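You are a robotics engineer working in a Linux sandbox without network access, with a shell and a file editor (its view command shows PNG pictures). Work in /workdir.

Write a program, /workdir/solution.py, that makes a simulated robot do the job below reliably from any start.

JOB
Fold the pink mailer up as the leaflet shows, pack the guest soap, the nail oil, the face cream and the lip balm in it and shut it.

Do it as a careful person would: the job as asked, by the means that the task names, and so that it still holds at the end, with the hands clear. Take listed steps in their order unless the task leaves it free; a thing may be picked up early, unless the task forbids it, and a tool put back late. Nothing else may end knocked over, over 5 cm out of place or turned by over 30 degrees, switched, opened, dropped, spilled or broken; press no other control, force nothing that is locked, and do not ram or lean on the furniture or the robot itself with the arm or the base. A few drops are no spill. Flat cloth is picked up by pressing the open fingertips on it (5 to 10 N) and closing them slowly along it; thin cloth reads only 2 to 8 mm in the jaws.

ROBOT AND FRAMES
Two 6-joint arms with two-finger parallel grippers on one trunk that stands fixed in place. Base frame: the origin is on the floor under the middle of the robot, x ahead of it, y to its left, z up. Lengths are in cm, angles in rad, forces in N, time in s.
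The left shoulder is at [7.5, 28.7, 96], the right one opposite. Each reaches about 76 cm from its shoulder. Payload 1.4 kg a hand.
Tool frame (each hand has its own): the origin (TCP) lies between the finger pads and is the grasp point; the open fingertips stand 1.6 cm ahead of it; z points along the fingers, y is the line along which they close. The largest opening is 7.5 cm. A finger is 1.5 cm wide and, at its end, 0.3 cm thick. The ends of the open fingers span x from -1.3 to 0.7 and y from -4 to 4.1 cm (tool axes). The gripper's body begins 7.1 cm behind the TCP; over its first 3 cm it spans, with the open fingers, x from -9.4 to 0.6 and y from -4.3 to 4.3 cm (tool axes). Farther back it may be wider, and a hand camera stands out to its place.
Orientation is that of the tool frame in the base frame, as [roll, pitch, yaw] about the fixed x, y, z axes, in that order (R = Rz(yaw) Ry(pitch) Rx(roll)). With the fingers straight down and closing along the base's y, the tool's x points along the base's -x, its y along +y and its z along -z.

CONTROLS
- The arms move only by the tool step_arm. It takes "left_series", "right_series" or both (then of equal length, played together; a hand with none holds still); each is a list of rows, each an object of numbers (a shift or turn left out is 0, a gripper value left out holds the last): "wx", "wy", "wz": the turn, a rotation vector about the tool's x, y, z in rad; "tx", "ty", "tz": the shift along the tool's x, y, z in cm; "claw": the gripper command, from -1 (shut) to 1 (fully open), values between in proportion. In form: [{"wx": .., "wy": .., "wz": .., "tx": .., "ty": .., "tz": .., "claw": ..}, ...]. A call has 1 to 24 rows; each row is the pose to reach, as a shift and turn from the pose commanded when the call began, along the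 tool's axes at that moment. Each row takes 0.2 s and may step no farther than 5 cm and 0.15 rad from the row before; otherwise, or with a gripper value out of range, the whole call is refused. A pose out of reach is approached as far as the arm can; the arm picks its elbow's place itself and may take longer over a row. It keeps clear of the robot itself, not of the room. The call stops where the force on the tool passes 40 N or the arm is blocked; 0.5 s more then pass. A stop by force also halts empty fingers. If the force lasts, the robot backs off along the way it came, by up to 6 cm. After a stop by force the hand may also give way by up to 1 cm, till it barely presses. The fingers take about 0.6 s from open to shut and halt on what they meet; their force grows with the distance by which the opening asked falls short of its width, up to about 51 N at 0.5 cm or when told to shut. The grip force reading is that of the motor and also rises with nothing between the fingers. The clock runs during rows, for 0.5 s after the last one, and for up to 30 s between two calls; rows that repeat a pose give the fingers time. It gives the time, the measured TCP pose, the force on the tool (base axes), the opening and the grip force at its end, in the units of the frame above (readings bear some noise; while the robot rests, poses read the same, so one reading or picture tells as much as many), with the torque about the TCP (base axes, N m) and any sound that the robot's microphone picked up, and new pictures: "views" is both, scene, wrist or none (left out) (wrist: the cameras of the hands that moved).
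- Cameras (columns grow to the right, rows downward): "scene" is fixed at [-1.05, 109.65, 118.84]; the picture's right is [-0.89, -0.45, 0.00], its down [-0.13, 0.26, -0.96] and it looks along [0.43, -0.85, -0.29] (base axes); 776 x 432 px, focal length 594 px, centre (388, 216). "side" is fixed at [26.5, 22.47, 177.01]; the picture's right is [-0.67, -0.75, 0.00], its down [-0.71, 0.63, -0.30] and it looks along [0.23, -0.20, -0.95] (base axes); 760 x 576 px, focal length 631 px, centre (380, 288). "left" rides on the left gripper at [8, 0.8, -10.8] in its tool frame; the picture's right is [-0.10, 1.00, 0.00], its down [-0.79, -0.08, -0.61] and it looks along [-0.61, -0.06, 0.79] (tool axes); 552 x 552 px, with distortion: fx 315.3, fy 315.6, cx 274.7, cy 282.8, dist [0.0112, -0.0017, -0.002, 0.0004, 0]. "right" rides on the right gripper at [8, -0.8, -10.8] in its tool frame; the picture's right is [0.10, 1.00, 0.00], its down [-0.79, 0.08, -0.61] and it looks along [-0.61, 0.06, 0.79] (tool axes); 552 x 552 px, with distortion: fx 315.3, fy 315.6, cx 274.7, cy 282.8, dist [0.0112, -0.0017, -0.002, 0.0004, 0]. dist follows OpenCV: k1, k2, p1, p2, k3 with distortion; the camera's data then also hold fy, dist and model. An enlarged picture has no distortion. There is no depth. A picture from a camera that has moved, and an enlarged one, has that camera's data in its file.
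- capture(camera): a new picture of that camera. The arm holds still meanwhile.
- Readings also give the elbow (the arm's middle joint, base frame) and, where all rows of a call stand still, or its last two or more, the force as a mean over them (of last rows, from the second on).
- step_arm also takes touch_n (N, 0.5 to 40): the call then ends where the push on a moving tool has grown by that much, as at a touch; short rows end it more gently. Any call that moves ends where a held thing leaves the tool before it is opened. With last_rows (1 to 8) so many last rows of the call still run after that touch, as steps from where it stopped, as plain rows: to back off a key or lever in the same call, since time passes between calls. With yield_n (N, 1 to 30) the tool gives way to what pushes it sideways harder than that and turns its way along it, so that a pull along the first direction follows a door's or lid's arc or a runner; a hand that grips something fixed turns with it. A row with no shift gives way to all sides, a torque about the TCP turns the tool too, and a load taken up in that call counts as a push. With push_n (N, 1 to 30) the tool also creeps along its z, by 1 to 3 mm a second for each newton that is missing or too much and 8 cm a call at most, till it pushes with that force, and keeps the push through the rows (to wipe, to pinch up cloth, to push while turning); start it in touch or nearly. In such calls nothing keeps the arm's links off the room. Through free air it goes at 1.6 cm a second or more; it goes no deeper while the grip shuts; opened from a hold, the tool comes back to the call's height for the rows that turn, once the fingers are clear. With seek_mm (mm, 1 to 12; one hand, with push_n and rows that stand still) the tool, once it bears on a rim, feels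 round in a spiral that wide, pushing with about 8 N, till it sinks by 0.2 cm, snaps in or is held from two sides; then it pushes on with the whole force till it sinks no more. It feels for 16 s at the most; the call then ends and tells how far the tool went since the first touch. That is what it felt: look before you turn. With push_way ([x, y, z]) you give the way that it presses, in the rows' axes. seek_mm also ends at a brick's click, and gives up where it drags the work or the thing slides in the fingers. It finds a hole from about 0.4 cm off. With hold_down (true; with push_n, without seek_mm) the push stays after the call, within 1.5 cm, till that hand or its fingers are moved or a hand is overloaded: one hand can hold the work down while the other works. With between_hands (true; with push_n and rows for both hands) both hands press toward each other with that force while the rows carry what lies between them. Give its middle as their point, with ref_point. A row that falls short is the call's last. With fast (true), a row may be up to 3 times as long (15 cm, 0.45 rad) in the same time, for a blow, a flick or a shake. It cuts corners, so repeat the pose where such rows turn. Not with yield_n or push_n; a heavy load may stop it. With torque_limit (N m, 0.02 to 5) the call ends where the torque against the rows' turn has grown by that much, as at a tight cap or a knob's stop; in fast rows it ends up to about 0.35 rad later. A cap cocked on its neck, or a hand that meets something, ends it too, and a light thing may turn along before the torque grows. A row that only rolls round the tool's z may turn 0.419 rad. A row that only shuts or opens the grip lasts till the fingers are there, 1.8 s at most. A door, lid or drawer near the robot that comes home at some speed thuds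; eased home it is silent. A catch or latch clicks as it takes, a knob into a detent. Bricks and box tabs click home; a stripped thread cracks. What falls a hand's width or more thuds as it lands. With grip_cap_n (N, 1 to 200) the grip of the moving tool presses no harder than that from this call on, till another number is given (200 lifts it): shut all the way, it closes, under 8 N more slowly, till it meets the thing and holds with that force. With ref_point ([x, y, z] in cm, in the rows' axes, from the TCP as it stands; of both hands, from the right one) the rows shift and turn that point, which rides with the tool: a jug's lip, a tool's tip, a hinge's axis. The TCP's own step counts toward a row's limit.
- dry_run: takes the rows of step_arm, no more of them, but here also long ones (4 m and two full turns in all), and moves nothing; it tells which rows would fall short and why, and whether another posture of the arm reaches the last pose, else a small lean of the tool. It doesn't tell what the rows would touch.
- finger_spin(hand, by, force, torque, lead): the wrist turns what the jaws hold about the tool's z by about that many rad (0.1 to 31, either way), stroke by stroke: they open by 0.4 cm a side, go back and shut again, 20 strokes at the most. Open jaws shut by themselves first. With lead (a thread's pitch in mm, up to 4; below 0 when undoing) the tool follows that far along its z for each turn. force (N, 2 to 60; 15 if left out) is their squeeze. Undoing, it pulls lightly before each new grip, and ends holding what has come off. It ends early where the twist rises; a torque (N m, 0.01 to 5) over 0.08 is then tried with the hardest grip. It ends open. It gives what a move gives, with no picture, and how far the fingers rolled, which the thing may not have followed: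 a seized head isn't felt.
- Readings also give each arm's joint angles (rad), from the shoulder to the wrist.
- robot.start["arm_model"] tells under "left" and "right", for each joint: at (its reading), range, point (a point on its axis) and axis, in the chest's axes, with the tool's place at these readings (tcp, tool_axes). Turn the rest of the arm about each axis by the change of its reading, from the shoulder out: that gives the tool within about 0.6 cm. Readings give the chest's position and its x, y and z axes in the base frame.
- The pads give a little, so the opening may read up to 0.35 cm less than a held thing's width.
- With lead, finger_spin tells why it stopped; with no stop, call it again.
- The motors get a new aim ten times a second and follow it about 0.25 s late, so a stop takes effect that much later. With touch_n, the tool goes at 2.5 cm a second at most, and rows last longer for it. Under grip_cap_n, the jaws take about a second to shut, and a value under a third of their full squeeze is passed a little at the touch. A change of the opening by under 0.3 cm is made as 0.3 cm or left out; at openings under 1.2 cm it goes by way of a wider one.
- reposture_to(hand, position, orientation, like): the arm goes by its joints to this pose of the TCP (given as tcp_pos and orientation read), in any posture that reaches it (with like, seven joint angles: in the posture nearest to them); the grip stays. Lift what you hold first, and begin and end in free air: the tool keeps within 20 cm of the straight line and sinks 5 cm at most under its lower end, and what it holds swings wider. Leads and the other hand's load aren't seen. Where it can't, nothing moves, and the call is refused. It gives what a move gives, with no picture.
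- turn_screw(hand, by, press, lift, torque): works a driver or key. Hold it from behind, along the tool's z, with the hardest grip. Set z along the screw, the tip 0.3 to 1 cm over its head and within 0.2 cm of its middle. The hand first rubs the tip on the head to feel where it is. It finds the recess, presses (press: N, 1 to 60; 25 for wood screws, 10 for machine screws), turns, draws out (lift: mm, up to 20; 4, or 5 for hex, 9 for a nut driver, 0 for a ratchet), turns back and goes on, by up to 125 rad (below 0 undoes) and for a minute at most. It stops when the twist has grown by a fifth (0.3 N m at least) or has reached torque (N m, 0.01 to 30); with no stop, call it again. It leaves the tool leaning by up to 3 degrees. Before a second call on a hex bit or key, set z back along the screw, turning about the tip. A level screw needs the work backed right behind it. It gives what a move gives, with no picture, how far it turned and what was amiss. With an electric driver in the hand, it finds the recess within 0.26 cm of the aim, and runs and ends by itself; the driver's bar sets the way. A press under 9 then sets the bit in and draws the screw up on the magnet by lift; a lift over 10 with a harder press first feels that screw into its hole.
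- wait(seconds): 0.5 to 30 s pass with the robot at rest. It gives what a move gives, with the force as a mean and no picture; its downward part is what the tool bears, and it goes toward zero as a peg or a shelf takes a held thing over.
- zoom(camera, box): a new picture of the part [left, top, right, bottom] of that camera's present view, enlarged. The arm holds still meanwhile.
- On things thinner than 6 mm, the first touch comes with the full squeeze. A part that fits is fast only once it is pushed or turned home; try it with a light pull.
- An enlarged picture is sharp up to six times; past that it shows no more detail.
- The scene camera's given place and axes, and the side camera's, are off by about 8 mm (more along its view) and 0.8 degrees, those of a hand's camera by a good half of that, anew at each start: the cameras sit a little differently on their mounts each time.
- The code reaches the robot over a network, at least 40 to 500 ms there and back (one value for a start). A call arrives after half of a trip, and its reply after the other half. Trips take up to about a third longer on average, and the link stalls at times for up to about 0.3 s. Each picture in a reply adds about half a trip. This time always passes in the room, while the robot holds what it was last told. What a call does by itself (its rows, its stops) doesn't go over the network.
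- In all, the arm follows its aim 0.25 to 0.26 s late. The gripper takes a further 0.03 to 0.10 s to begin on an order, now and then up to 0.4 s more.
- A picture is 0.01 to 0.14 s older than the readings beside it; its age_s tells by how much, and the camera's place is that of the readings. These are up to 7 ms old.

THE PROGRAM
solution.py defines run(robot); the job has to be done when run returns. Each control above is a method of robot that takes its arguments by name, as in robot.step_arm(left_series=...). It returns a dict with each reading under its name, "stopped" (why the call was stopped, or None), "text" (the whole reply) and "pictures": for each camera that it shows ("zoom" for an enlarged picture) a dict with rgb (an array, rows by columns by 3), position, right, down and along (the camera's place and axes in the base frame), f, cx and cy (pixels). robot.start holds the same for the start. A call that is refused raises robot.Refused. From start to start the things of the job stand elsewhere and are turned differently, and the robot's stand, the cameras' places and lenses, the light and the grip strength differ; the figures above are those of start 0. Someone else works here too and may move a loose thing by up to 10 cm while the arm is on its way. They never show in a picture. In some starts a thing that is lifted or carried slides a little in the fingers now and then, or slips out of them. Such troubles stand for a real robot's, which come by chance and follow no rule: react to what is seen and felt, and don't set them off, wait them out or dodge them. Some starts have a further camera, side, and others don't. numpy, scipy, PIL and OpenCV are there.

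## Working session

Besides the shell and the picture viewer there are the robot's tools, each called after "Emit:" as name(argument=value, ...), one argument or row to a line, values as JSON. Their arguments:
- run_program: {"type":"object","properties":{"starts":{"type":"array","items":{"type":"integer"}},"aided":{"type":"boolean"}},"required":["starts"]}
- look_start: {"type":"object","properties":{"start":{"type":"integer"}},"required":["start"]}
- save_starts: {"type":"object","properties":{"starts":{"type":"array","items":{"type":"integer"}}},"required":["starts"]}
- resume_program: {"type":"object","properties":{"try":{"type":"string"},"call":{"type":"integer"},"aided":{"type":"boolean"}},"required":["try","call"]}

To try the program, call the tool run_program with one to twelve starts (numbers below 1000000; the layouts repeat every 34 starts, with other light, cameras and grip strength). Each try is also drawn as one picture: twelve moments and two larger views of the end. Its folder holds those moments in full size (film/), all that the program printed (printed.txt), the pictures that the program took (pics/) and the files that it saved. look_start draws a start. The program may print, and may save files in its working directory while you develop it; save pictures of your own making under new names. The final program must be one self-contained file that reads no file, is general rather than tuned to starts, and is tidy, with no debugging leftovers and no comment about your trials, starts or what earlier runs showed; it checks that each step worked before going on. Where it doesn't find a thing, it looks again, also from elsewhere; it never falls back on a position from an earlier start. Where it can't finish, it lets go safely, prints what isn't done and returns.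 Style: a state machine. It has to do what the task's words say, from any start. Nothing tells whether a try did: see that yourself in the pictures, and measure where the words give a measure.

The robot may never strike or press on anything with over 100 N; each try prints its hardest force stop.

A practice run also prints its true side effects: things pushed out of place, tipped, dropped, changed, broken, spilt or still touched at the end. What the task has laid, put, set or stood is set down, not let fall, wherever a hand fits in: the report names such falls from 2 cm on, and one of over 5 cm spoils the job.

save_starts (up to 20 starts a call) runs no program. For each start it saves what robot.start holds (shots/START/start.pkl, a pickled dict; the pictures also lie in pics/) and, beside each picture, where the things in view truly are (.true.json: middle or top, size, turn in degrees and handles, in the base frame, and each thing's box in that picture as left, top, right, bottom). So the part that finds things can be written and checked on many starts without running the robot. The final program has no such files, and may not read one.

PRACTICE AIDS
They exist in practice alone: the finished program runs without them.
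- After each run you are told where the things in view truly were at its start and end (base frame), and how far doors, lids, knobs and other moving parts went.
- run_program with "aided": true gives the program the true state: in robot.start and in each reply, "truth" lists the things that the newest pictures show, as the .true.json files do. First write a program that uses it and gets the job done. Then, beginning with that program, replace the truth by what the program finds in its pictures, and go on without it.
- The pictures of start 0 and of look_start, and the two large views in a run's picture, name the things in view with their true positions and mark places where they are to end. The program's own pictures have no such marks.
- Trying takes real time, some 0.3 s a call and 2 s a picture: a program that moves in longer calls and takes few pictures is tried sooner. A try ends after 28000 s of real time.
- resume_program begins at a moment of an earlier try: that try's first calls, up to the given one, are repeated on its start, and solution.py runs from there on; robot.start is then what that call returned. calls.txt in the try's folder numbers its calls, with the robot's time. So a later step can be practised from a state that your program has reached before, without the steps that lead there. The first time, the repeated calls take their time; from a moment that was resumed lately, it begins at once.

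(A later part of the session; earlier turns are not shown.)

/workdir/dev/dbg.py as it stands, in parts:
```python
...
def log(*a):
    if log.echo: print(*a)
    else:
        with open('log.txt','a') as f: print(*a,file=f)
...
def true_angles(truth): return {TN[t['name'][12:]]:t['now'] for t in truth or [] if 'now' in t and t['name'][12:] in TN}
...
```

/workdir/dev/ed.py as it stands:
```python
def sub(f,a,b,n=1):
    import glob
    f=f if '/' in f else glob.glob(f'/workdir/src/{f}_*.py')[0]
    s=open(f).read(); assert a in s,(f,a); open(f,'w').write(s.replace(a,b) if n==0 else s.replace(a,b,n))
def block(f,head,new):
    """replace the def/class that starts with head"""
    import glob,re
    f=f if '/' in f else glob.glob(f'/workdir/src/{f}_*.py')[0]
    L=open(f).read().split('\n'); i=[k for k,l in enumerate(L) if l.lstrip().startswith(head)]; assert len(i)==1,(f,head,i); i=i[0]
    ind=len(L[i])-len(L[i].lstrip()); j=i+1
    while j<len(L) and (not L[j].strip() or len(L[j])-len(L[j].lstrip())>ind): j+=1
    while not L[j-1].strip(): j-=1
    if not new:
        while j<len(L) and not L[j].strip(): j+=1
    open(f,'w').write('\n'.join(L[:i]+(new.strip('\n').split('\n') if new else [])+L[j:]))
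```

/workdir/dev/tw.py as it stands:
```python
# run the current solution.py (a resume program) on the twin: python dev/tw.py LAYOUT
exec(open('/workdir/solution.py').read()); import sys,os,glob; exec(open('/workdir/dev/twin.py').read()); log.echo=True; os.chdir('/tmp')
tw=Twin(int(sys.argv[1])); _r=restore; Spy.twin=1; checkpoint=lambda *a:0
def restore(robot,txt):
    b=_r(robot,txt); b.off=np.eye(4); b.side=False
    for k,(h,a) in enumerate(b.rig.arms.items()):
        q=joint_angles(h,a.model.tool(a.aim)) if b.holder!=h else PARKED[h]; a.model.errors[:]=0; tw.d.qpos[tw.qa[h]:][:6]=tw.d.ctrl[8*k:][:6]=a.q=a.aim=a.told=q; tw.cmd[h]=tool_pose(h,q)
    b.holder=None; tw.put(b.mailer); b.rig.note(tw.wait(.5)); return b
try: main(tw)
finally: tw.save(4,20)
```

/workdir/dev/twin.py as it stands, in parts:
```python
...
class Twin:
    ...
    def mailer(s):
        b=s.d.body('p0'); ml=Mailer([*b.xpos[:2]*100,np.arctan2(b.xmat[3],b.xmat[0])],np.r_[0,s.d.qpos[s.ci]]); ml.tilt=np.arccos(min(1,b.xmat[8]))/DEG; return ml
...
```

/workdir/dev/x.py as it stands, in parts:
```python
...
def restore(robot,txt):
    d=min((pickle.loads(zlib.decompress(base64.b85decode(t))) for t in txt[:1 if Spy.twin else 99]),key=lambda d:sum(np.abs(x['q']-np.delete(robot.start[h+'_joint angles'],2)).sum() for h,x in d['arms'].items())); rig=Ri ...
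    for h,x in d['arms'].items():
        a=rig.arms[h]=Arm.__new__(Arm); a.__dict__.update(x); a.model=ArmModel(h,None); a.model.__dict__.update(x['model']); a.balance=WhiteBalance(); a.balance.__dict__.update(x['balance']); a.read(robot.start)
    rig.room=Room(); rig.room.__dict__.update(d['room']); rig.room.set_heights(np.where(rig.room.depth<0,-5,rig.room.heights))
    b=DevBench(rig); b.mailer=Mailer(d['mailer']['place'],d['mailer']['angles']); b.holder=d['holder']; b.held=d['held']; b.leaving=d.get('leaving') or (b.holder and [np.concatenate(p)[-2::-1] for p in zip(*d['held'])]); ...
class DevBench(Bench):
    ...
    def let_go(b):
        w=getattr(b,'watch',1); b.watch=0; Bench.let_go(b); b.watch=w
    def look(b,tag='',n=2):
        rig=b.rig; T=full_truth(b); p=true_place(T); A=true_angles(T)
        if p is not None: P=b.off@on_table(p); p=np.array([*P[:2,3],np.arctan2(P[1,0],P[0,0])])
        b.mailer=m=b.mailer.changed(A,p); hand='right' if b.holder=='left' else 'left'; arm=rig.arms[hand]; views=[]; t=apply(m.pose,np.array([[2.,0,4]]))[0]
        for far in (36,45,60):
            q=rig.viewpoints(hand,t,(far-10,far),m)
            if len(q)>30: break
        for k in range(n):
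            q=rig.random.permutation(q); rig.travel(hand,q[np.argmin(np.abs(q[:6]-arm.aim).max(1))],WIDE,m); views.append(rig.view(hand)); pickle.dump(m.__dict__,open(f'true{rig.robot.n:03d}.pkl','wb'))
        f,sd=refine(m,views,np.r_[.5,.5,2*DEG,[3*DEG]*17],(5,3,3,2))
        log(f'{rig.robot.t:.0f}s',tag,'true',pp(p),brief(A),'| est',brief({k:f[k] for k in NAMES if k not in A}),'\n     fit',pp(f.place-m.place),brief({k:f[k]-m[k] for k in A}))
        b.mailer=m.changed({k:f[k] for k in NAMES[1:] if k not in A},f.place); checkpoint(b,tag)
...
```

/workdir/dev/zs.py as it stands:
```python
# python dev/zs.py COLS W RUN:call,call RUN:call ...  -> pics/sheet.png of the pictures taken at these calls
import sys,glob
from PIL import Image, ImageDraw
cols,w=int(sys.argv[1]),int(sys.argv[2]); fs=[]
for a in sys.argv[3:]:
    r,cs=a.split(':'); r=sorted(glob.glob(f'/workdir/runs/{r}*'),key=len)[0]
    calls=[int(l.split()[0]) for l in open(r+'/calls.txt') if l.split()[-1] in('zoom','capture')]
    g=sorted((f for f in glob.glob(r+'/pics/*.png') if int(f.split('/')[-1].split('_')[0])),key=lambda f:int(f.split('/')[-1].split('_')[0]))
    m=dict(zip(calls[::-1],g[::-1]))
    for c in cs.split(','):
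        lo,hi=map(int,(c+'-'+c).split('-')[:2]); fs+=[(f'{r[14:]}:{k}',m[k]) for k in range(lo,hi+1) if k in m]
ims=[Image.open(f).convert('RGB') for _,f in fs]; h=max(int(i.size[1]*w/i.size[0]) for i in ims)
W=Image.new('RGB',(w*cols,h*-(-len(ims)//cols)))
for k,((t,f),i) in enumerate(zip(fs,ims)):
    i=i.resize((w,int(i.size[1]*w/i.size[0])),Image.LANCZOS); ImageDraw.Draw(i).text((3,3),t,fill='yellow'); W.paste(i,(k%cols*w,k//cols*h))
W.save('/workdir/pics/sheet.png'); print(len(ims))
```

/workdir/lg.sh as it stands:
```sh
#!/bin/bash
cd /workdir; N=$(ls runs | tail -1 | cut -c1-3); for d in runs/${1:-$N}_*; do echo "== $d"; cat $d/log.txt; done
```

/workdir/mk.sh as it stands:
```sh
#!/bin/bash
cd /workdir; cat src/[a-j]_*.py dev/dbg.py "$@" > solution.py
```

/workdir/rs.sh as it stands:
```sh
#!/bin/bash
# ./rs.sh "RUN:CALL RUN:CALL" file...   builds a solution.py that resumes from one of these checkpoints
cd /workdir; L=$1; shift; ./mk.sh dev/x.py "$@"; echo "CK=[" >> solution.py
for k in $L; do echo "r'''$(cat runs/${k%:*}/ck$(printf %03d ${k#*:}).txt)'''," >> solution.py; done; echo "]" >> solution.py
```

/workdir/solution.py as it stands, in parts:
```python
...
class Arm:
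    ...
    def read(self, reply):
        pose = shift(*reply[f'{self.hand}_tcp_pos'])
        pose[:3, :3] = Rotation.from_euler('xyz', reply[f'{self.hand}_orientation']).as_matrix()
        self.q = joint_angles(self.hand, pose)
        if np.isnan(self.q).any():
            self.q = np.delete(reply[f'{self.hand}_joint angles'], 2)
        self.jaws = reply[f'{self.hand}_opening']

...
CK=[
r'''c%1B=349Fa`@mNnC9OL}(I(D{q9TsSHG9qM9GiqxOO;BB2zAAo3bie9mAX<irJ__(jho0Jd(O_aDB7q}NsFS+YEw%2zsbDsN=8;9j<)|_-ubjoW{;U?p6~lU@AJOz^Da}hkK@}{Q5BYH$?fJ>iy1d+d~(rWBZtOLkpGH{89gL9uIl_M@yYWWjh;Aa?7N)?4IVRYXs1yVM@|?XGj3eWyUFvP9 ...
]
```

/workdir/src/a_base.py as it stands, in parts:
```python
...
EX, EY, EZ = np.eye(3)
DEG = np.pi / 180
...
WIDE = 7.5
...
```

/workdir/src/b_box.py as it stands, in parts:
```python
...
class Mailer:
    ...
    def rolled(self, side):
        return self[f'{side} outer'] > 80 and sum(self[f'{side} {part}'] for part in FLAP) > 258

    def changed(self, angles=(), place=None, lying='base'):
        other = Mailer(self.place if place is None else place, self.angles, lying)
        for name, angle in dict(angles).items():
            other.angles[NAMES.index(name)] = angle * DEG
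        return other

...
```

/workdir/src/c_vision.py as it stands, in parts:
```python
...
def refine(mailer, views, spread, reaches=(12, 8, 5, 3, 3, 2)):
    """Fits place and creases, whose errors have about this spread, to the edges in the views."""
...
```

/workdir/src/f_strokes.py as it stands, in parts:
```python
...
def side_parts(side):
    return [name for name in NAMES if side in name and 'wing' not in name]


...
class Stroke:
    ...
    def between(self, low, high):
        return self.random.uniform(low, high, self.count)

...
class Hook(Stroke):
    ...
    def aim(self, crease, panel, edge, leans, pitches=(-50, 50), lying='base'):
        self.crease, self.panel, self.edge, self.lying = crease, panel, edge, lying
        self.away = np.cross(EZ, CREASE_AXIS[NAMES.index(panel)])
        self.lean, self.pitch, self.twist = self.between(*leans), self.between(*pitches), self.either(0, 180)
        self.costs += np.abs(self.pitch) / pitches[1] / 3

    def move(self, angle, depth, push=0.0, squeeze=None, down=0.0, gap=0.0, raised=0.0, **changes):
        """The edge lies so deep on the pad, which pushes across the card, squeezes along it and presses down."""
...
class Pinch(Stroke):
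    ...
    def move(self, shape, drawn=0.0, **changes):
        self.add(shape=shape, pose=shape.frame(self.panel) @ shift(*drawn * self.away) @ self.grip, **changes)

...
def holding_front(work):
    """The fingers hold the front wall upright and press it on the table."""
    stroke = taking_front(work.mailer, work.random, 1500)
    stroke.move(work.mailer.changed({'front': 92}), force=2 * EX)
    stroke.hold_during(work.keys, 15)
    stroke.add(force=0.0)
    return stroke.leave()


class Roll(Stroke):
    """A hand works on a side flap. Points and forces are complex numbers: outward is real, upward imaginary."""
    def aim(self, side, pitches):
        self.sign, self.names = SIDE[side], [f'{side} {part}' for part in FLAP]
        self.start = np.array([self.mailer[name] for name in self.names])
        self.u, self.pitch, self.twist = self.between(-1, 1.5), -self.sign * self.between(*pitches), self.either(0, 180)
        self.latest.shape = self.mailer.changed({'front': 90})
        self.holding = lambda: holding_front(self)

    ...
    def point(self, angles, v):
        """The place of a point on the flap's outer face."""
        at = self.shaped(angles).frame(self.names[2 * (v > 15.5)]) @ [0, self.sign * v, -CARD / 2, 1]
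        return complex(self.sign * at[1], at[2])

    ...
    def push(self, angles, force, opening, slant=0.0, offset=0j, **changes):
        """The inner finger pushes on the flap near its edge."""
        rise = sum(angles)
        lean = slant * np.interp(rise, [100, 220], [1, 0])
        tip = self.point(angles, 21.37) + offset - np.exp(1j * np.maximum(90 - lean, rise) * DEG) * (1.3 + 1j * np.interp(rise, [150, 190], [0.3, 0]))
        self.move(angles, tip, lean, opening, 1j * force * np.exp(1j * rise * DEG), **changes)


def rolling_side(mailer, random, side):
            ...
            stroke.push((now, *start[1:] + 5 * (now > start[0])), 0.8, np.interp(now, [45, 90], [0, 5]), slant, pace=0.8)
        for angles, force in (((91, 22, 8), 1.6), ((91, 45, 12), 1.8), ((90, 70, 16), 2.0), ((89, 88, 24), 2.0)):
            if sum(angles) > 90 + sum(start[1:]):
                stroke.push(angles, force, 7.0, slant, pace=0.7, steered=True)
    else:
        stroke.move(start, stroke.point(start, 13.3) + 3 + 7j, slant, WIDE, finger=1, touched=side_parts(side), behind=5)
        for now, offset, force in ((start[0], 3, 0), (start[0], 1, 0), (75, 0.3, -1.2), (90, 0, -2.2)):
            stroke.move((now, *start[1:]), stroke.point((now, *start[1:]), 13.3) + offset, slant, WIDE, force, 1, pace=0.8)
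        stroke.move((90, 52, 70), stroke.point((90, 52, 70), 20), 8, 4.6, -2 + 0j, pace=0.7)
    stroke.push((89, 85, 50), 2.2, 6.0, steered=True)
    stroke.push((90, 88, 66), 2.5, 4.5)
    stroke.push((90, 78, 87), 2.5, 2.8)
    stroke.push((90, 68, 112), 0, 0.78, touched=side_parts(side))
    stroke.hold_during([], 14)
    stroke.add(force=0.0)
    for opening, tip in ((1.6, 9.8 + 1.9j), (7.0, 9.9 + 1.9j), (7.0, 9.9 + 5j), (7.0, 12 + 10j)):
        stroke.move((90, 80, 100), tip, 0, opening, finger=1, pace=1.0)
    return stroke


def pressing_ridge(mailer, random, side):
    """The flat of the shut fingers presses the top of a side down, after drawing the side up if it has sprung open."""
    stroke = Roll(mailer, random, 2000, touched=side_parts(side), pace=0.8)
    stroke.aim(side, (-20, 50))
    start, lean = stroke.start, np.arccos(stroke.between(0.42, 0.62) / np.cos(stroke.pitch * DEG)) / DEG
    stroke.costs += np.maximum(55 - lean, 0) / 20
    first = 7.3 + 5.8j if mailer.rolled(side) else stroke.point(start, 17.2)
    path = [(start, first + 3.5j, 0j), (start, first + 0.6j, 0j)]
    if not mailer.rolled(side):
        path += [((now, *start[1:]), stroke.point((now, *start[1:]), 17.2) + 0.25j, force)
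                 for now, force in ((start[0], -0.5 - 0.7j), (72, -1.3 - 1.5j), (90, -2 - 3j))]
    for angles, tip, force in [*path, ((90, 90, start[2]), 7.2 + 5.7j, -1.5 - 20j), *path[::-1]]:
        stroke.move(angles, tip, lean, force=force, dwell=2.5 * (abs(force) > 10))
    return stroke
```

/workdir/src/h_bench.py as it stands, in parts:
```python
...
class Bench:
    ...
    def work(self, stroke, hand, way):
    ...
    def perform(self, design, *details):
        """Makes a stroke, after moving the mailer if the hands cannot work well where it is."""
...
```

```bash
cd /workdir && sed -i 's#cat $d/log.txt#grep -v "track\\|  fit\\|^    [ ~^]*$\\|^  File" $d/log.txt | cut -c1-190#' lg.sh; ./lg.sh
```

```text
== runs/048_start18
763s  true (46.05 14.00 -10.0) front=87 back=87 rfe=90 rbe=90 ro=90 rt=76 ri=103 | est lfe=85 lbe=79 lo=91 lt=68 li=112 lw=16 
CHECKPOINT 8 
-- pressing_ridge ('left',)
   plan left -0.08 [0.9,7.6,6.6] up[-5,7,4] cam[-8,-5,-3] hold [-5.6,-6.3,3.2] up[0,-2,10] cam[0,-10,-2] call 8
      11 r (46.84 14.53 -9.6) front=87 back=87 lfe=85 li=70 rfe=90 rbe=90 ro=90 rt=76 ri=103 err [-0.  -0.1 -0.4] F [-0.1 -0.1  0.9] jaw 0.23
      13 r (48.36 13.90 -10.2) front=89 back=87 li=70 rfe=90 rbe=90 ro=90 rt=77 ri=102 err [ 1.3 -0.6 -0.9] F [  0.2   0.2 -12.8] jaw 0.23
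      16 l (48.37 13.90 -10.2) front=89 lfe=88 lbe=92 lo=48 lt=35 li=87 rfe=90 ro=90 rt=77 ri=102 err [-0.6 -0.4 -0.4] F [ -0.3  -0.9 -19.7] jaw 0.0
      19 l (48.37 13.90 -10.2) front=89 lfe=86 lo=47 lt=36 li=70 lw=13 rfe=90 ro=90 rt=78 ri=102 err [-0.2 -0.2  0. ] F [-0.1 -0.2 -1.8] jaw 0.0
791s  true (46.97 13.39 -11.2) front=90 lfe=86 lbe=82 lo=47 lt=36 li=70 lw=13 rfe=90 rt=78 ri=101 | est back=86 rbe=90 ro=91 
CHECKPOINT 24 
-- rolling_side ('left',)
   plan left -0.93 [-1.0,11.7,4.4] up[-4,3,8] cam[-9,-1,-4] hold [-5.6,-4.6,3.4] up[0,-6,8] cam[0,-8,-6] call 24
      27 r (47.84 13.94 -11.5) front=90 back=84 lfe=86 lt=36 li=70 rfe=90 rbe=90 ro=90 rt=78 ri=101 err [-0.   0.1  0.1] F [ 0.2  0.3 -0.8] jaw 0.25
      29 r (48.97 13.43 -11.6) front=90 back=84 lfe=86 li=70 rfe=90 rbe=90 ro=90 rt=78 ri=101 err [ 0.8 -0.4 -0.5] F [  0.7  -0.2 -13.8] jaw 0.25
      33 l (48.99 13.44 -11.7) front=90 lfe=89 lbe=88 lo=82 lt=32 li=96 rfe=90 ro=90 rt=78 ri=101 err [-0.1 -0.6  0.2] F [ 0.4  3.  -2.4] jaw 5.98
      35 l (48.99 13.44 -11.7) front=90 lfe=90 lbe=89 lo=89 lt=51 li=114 rfe=90 ro=90 rt=78 ri=101 err [-0.3  0.2 -0.3] F [-0.3  2.3  0.2] jaw 4.51
      37 l (48.99 13.44 -11.7) front=90 lfe=90 lbe=90 lo=90 lt=55 li=120 rfe=90 ro=90 rt=78 ri=101 err [-0.5  0.7 -0.4] F [0.  1.4 0.2] jaw 2.81
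      39 l (48.99 13.44 -11.7) front=90 lfe=90 lbe=90 lo=90 lt=59 li=120 rfe=90 ro=90 rt=78 ri=101 err [-0.7  0.2 -0.4] F [0.3 0.  0.4] jaw 0.87
      41 l (48.99 13.44 -11.7) front=90 lfe=90 lbe=90 lo=90 lt=60 li=119 rfe=90 ro=90 rt=78 ri=101 err [-1.2  0.  -0.8] F [ -0.5  -0.  -12.1] jaw 0.87
833s  true (47.89 10.61 -10.4) front=90 back=83 lfe=87 lbe=82 lo=52 lt=37 li=71 lw=13 | est rfe=89 rbe=90 ro=92 rt=76 ri=99 
CHECKPOINT 48 
-- pressing_ridge ('left',)
   plan left -0.08 [-0.5,12.0,6.8] up[-6,7,5] cam[-8,-5,-3] hold [-5.6,-5.9,3.2] up[0,-2,10] cam[0,-10,-2] call 48
      52 r (48.38 11.30 -9.9) front=90 back=83 lfe=86 rfe=90 rbe=90 ro=90 rt=78 ri=101 err [-0.1  0.1 -0.2] F [ 0.3 -0.2  0.3] jaw 0.25
      54 r (49.78 10.57 -10.5) front=90 back=83 lfe=86 rfe=90 rbe=90 ro=90 rt=78 ri=101 err [ 1.  -0.3 -0.6] F [  0.5  -0.  -13.1] jaw 0.23
      57 l (49.80 10.57 -10.5) front=90 lfe=88 lbe=131 lo=77 lt=41 li=75 rfe=90 ro=90 rt=78 ri=101 err [-1.  -0.6 -0.8] F [ -0.1  -0.5 -18.8] jaw 0.0
      60 l (49.80 10.57 -10.5) front=90 lfe=86 lo=50 lt=39 li=75 lw=13 rfe=90 ro=90 rt=78 ri=101 err [-0.2 -0.  -0.4] F [ 0.7 -0.4 -0.3] jaw 0.0
870s  true (48.15 10.19 -11.4) front=90 lfe=87 lo=50 lt=38 li=72 lw=13 rfe=90 ro=90 rt=78 ri=101 | est back=90 lbe=83 rbe=90 
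CHECKPOINT 65 
-- pressing_ridge ('right',)
   plan right -0.50 [1.2,-7.6,6.6] up[-6,-7,4] cam[-8,5,-3] hold [-5.6,0.8,3.5] up[0,7,7] cam[0,7,-7] call 65
      69 l (48.94 10.83 -10.8) front=90 back=90 lfe=86 lbe=86 lo=50 lt=37 li=71 rfe=90 rt=78 ri=101 err [ 0.  -0.1 -0. ] F [-0.2  0.5  0.8] jaw 0.25
      71 l (50.33 10.69 -11.1) front=88 back=89 lfe=85 lbe=86 lo=50 lt=37 li=71 rfe=90 rt=78 ri=101 err [ 1.2  0.3 -0.4] F [  0.5   0.1 -13.5] jaw 0.25
   [call 73 ] heard: click, click
      74 r (50.34 10.68 -10.9) front=88 lfe=85 lo=50 li=71 rfe=90 rbe=90 ro=90 rt=95 ri=86 err [-1.  -0.6 -2.1] F [ -1.5  -1.2 -17.9] jaw 0.0 heard: click, click
      77 r (50.35 10.70 -10.9) front=88 lfe=85 li=71 rfe=90 rbe=90 ro=90 rt=93 ri=86 err [-0.   0.  -0.2] F [ 0.5  0.7 -0.3] jaw 0.0
907s  true (48.86 10.14 -11.5) front=89 lfe=86 li=71 rfe=90 rbe=90 ro=90 rt=93 ri=86 | est back=90 lbe=83 lo=49 lt=38 lw=13 
CHECKPOINT 82 
```

```bash
cd /workdir; python dev/zs.py 3 520 048_start18:371-377,391,412-415
```

```text
6
```

View /workdir/pics/sheet.png

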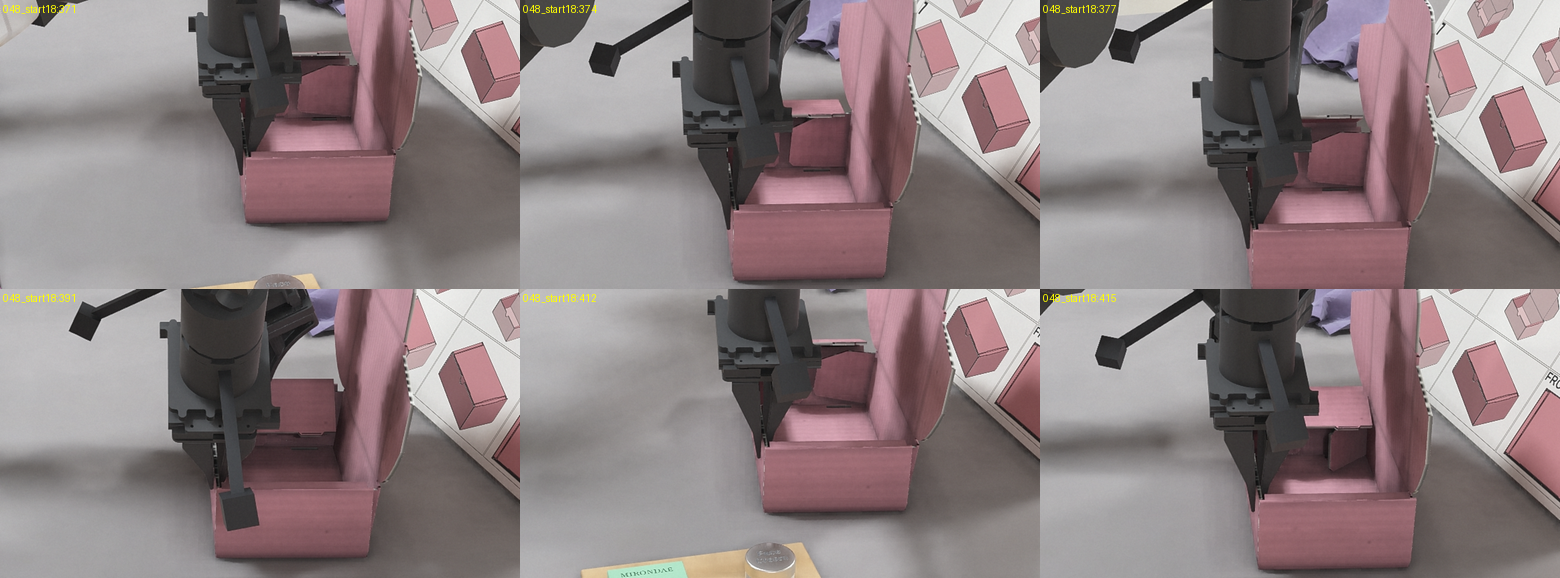

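```bash
cd /workdir && cat > /tmp/e.py <<'EOF'
exec(open('/workdir/dev/ed.py').read())
sub('f',"stroke.move(work.mailer.changed({'front': 92}), force=2 * EX)","stroke.move(work.mailer.changed({'front': 92}), force=-3 * EZ)")
block('f','def pressing_ridge','''
def pressing_ridge(mailer, random, side):
    """The pad of the inner finger presses the top of a side down; the outer finger stands that side up if it has sprung open."""
    stroke = Roll(mailer, random, 2000, touched=side_parts(side), behind=5, pace=0.8)
    stroke.aim(side, (-20, 45))
    start, lean = stroke.start, stroke.between(57, 67)
    stroke.costs += np.abs(lean - 63) / 30
    upright, tip = (90, *start[1:]), 8.9 + 6.4j - 1.4 * np.exp(1j * (90 - lean) * DEG)
    if mailer.rolled(side):
        for height in (3, 0.6):
            stroke.move(start, tip + height * 1j, lean, 6.0)
    else:
        for now, offset, force in ((start[0], 5 + 3j, 0), (start[0], 1.2, 0), (72, 0.2, -2), (90, 0, -4)):
            stroke.move((now, *start[1:]), stroke.point((now, *start[1:]), 12) + offset, lean, WIDE, force, 1)
        stroke.move(upright, tip, lean, 3.6, -4 - 1j)
        stroke.move(upright, tip, lean, 3.6, -3 - 6j, dwell=0.1)
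    stroke.move(upright, tip, lean, 6.0, -2 - 7j, dwell=0.1)
    stroke.move((90, 90, min(start[2], 90)), tip - 0.4 - 0.5j, lean, 6.0, -1.5 - 20j, dwell=2.5)
    stroke.move(upright, tip, lean, 6.0)
    stroke.move(start, tip + 3 + 3j, lean, WIDE)
    stroke.move(start, tip + 8 + 7j, lean, WIDE, pace=1.4)
    return stroke
''')
sub('/workdir/dev/x.py',"        b.mailer=m=b.mailer.changed(A,p); hand","        b.mailer=m=b.mailer.changed(A,p); hand")
sub('/workdir/dev/x.py',"        f,sd=refine(m,views,","        A={**true_angles(rig.robot.truth),**A}; m=m.changed(A)\n        f,sd=refine(m,views,")
EOF
python /tmp/e.py; cat > dev/f8.py <<'EOF'
def main(robot):
    b=restore(robot,CK)
    for s in ((pressing_ridge,'left'),(rolling_side,'left'),(pressing_ridge,'left')):
        log('--',s[0].__name__,s[1:]); b.perform(*s); b.let_go(); b.look(n=1)
EOF
./rs.sh "048_start18:82" dev/f8.py; timeout 500 python dev/tw.py 18 2>&1 | grep -v 'track\|CHECK\|  fit' | cut -c1-200 | head -14
```

```text
-- pressing_ridge ('left',)
   plan left -0.54 [-1.0,10.7,5.4] up[-6,7,4] cam[-8,-5,-3] hold [-5.6,-6.4,3.2] up[0,-2,10] cam[0,-10,-2] call 0
      3 r (48.81 10.43 -10.9) front=89 back=88 lfe=86 lbe=86 lo=49 lt=37 li=71 lw=13 rfe=90 rbe=90 ro=90 rt=94 ri=86 err [-0.  -0.  -0.1] F [-0.1 -0.1  0.3] jaw 0.28
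      5 r (48.81 10.43 -10.9) front=92 back=88 lfe=88 lbe=86 lo=49 lt=37 li=71 lw=13 rfe=90 rbe=90 ro=90 rt=94 ri=86 err [-0.1 -0.  -0.2] F [ -0.2  -0.2 -14.4] jaw 0.27
      8 l (48.85 10.39 -11.1) front=92 back=88 lfe=90 lbe=89 lo=89 lt=45 li=80 lw=13 rfe=90 rbe=90 ro=90 rt=94 ri=86 err [-0.2 -0.1  0.1] F [ 0.4 -3.  -5.8] jaw 3.62
      10 l (48.85 10.40 -11.1) front=92 back=88 lfe=89 lbe=88 lo=75 lt=41 li=82 lw=13 rfe=90 rbe=90 ro=90 rt=94 ri=86 err [-0.6 -0.9 -0.4] F [-0.2  0.1 -5.3] jaw 5.98
      12 l (48.85 10.40 -11.1) front=92 back=88 lfe=89 lbe=88 lo=75 lt=41 li=83 lw=13 rfe=90 rbe=90 ro=90 rt=94 ri=86 err [-0.6 -0.5  0.1] F [  1.6  -1.2 -18.9] jaw 5.94
      15 l (48.85 10.40 -11.1) front=92 back=88 lfe=89 lbe=86 lo=51 lt=38 li=74 lw=13 rfe=90 rbe=90 ro=90 rt=94 ri=86 err [-0.   0.1 -0.1] F [ 0.2 -0.3 -0.3] jaw 7.5
32s  true (48.87 10.30 -11.1) front=90 back=87 lfe=89 lbe=86 lo=51 lt=38 li=74 lw=13 rfe=90 rbe=90 ro=90 rt=94 ri=86 | est  
-- rolling_side ('left',)
   plan left -0.85 [-0.9,11.4,4.4] up[-5,2,9] cam[-9,-1,-4] hold [-5.6,-4.7,3.5] up[0,-6,8] cam[0,-8,-6] call 19
      22 r (48.72 10.39 -11.5) front=90 back=83 lfe=88 lbe=84 lo=48 lt=37 li=72 lw=13 rfe=90 rbe=90 ro=89 rt=93 ri=87 err [-0.   0.1 -0. ] F [ 0.1 -0.4 -0.3] jaw 0.28
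      24 r (48.65 10.44 -10.7) front=92 back=83 lfe=88 lbe=84 lo=47 lt=37 li=72 lw=13 rfe=90 rbe=90 ro=89 rt=93 ri=87 err [-0.1  0.  -0.2] F [ -0.2  -0.7 -13.9] jaw 0.28
      27 l (48.69 10.36 -11.0) front=91 back=84 lfe=89 lbe=86 lo=72 lt=39 li=81 lw=13 rfe=90 rbe=90 ro=89 rt=93 ri=87 err [ 0.2 -0.2  0.4] F [ 0.6  1.9 -3.1] jaw 6.01
```

```bash
cd /workdir && cat > /tmp/e.py <<'EOF'
exec(open('/workdir/dev/ed.py').read())
sub('f',"""        stroke.move(upright, tip, lean, 3.6, -3 - 6j, dwell=0.1)
    stroke.move(upright, tip, lean, 6.0, -2 - 7j, dwell=0.1)
    stroke.move((90, 90, min(start[2], 90)), tip - 0.4 - 0.5j, lean, 6.0, -1.5 - 20j, dwell=2.5)
    stroke.move(upright, tip, lean, 6.0)
""","""        stroke.move(upright, tip, lean, 3.6, -4 - 12j, dwell=0.1)
    stroke.move((90, 90, min(start[2], 90)), tip - 0.4 - 0.5j, lean, 5.2, -3 - 21j, dwell=2.5, pace=0.3)
    stroke.move(upright, tip, lean, 5.2, pace=1.0)
""")
sub('f',"tip + height * 1j, lean, 6.0)","tip + height * 1j, lean, 5.2)")
EOF
python /tmp/e.py; ./rs.sh "048_start18:82" dev/f8.py; timeout 500 python dev/tw.py 18 2>&1 | grep -v 'track\|CHECK\|  fit' | sed 's/rfe=.*ri=[0-9]*//' | cut -c1-200 | head -19
```

```text
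-- pressing_ridge ('left',)
   plan left -0.37 [-0.9,10.9,5.5] up[-6,7,4] cam[-8,-5,-3] hold [-5.6,-6.4,3.2] up[0,-2,10] cam[0,-10,-2] call 0
      3 r (48.81 10.43 -10.9) front=89 back=88 lfe=86 lbe=86 lo=49 lt=37 li=71 lw=13  err [-0.  -0.  -0.1] F [-0.1 -0.1  0.3] jaw 0.28
      5 r (48.81 10.43 -10.9) front=92 back=88 lfe=88 lbe=86 lo=49 lt=37 li=71 lw=13  err [-0.1 -0.  -0.2] F [ -0.2  -0.2 -14.4] jaw 0.27
      8 l (48.89 10.37 -11.4) front=92 back=88 lfe=90 lbe=89 lo=87 lt=48 li=75 lw=13  err [-0.   0.3  0.2] F [  1.   -5.  -11.9] jaw 3.65
      10 l (48.89 10.36 -11.3) front=92 back=88 lfe=90 lbe=89 lo=89 lt=94 li=70 lw=13  err [-0.1 -0.1 -0.1] F [ -0.3  -2.6 -20. ] jaw 5.3
      13 l (48.88 10.37 -11.2) front=92 back=88 lfe=89 lbe=86 lo=53 lt=54 li=65 lw=13  err [-0.   0.1  0. ] F [ 0.2 -0.4 -0.3] jaw 7.5
32s  true (48.89 10.28 -11.2) front=90 back=87 lfe=89 lbe=86 lo=53 lt=54 li=65 lw=13  | est  
-- rolling_side ('left',)
   plan left -0.84 [-0.9,11.4,4.8] up[-5,3,8] cam[-9,-2,-4] hold [-5.6,-4.8,3.5] up[0,-6,8] cam[0,-8,-6] call 17
      20 r (48.90 10.31 -11.5) front=91 back=83 lfe=88 lbe=83 lo=48 lt=52 li=65 lw=13  err [-0.   0.1 -0.1] F [ 0.  -0.5  0. ] jaw 0.27
      22 r (48.88 10.29 -11.0) front=91 back=83 lfe=88 lbe=83 lo=48 lt=52 li=65 lw=13  err [-0.  -0.  -0.2] F [ -0.3  -0.7 -13.9] jaw 0.28
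      25 l (48.79 10.25 -11.3) front=92 back=84 lfe=89 lbe=87 lo=76 lt=46 li=76 lw=13  err [-0.  -0.6  0.3] F [ 0.7  2.5 -2.8] jaw 6.01
      27 l (48.79 10.26 -11.3) front=92 back=84 lfe=89 lbe=87 lo=78 lt=9 li=115 lw=13  err [ 0.  -1.4  1.4] F [ 3.9  3.7 -8. ] jaw 5.2
      29 l (48.79 10.26 -11.3) front=92 back=85 lfe=89 lbe=88 lo=78 lt=6 li=118 lw=13  err [ 0.1 -2.1  2.5] F [  6.6   4.9 -12.5] jaw 5.09
      31 l (48.80 10.26 -11.3) front=92 back=85 lfe=89 lbe=88 lo=80 lt=6 li=120 lw=13  err [ 0.2 -2.5  2.8] F [  7.1   2.7 -13.1] jaw 4.97
      33 l (48.80 10.26 -11.3) front=92 back=85 lfe=89 lbe=88 lo=81 lt=8 li=120 lw=13  err [ 0.2 -2.5  2.7] F [  6.9   2.1 -26.3] jaw 4.83
65s  true (48.44 8.63 -9.5) front=91 back=83 lfe=89 lbe=85 lo=55 lt=49 li=68 lw=13  | est  
-- pressing_ridge ('left',)
```

```bash
cd /workdir && cat > /tmp/e.py <<'EOF'
exec(open('/workdir/dev/ed.py').read())
sub('f',"""        stroke.move((90, 52, 70), stroke.point((90, 52, 70), 20), 8, 4.6, -2 + 0j, pace=0.7)
    stroke.push((89, 85, 50), 2.2, 6.0, steered=True)
    stroke.push((90, 88, 66), 2.5, 4.5)
    stroke.push((90, 78, 87), 2.5, 2.8)
    stroke.push((90, 68, 112), 0, 0.78, touched=side_parts(side))
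""","""        stroke.move((90, 50, 66), 5.0 + 4.9j, 15, 4.7, -2.5)
    for angles, force in (((90, 75, 52), -1.5 - 2j), ((90, 78, 66), -3 - 1.5j), ((90, 76, 85), -4), ((90, 72, 100), -4)):
        tip = stroke.point(angles, 20)
        stroke.move(angles, tip, 0, 9.5 - tip.real, force, touched=side_parts(side), steered=False, pace=0.5)
    stroke.move((90, 70, 110), 8.6 + 1.9j, 0, 0.78, dwell=1.5)
""")
EOF
python /tmp/e.py; ./rs.sh "048_start18:82" dev/f8.py; timeout 500 python dev/tw.py 18 2>&1 | grep -v 'track\|CHECK\|  fit' | sed 's/rfe=.*ri=[0-9]*//' | cut -c1-200 | tail -n +9
```

```text
-- rolling_side ('left',)
   plan left -1.10 [-1.0,11.7,5.3] up[-4,4,8] cam[-9,-2,-4] hold [-5.6,-4.8,3.5] up[0,-6,8] cam[0,-8,-6] call 17
      20 r (48.90 10.31 -11.5) front=91 back=83 lfe=88 lbe=83 lo=48 lt=52 li=65 lw=13  err [-0.   0.1 -0.1] F [ 0.  -0.5  0. ] jaw 0.27
      22 r (48.88 10.29 -11.0) front=91 back=83 lfe=88 lbe=83 lo=48 lt=52 li=65 lw=13  err [-0.  -0.  -0.2] F [ -0.3  -0.7 -13.9] jaw 0.28
      26 l (48.82 10.23 -11.3) front=92 back=83 lfe=90 lbe=90 lo=90 lt=75 li=105 lw=13  err [ 0.3 -0.   1. ] F [ 1.8 -0.2 -4.2] jaw 0.95
      29 l (48.82 10.23 -11.3) front=92 back=83 lfe=90 lbe=90 lo=90 lt=75 li=105 lw=13  err [ 0.3 -0.   0.9] F [  1.7   0.  -17.6] jaw 0.95
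65s  true (48.49 8.72 -9.2) front=91 back=83 lfe=89 lbe=85 lo=55 lt=50 li=68 lw=13  | est  
-- pressing_ridge ('left',)
   plan left -0.34 [-1.0,10.6,5.7] up[-5,8,4] cam[-9,-4,-2] hold [-5.6,-6.2,3.2] up[0,-2,10] cam[0,-10,-2] call 35
      39 r (48.30 8.79 -9.0) front=91 back=83 lfe=88 lbe=85 lo=54 lt=49 li=68 lw=13  err [-0.2  0.2 -0.1] F [ 0.  -0.3  0.4] jaw 0.28
      41 r (48.32 8.78 -8.9) front=92 back=83 lfe=88 lbe=85 lo=54 lt=49 li=68 lw=13  err [-0.1  0.2 -0.2] F [ -0.1  -0.2 -14.4] jaw 0.27
      44 l (48.38 8.73 -9.3) front=92 back=83 lfe=90 lbe=89 lo=87 lt=79 li=69 lw=13  err [-0.1  0.1 -0.1] F [  0.5  -4.5 -11.3] jaw 3.65
      46 l (48.38 8.73 -9.2) front=92 back=84 lfe=90 lbe=89 lo=89 lt=96 li=67 lw=12  err [-0.2 -0.1 -0.1] F [ -0.5  -2.5 -20.5] jaw 5.29
      49 l (48.38 8.73 -9.2) front=92 back=84 lfe=89 lbe=85 lo=55 lt=54 li=64 lw=12  err [0.1 0.2 0.2] F [ 0.2 -0.5 -0.4] jaw 7.5
99s  true (48.44 8.51 -9.3) front=90 back=84 lfe=89 lbe=85 lo=55 lt=54 li=64 lw=12  | est  
```

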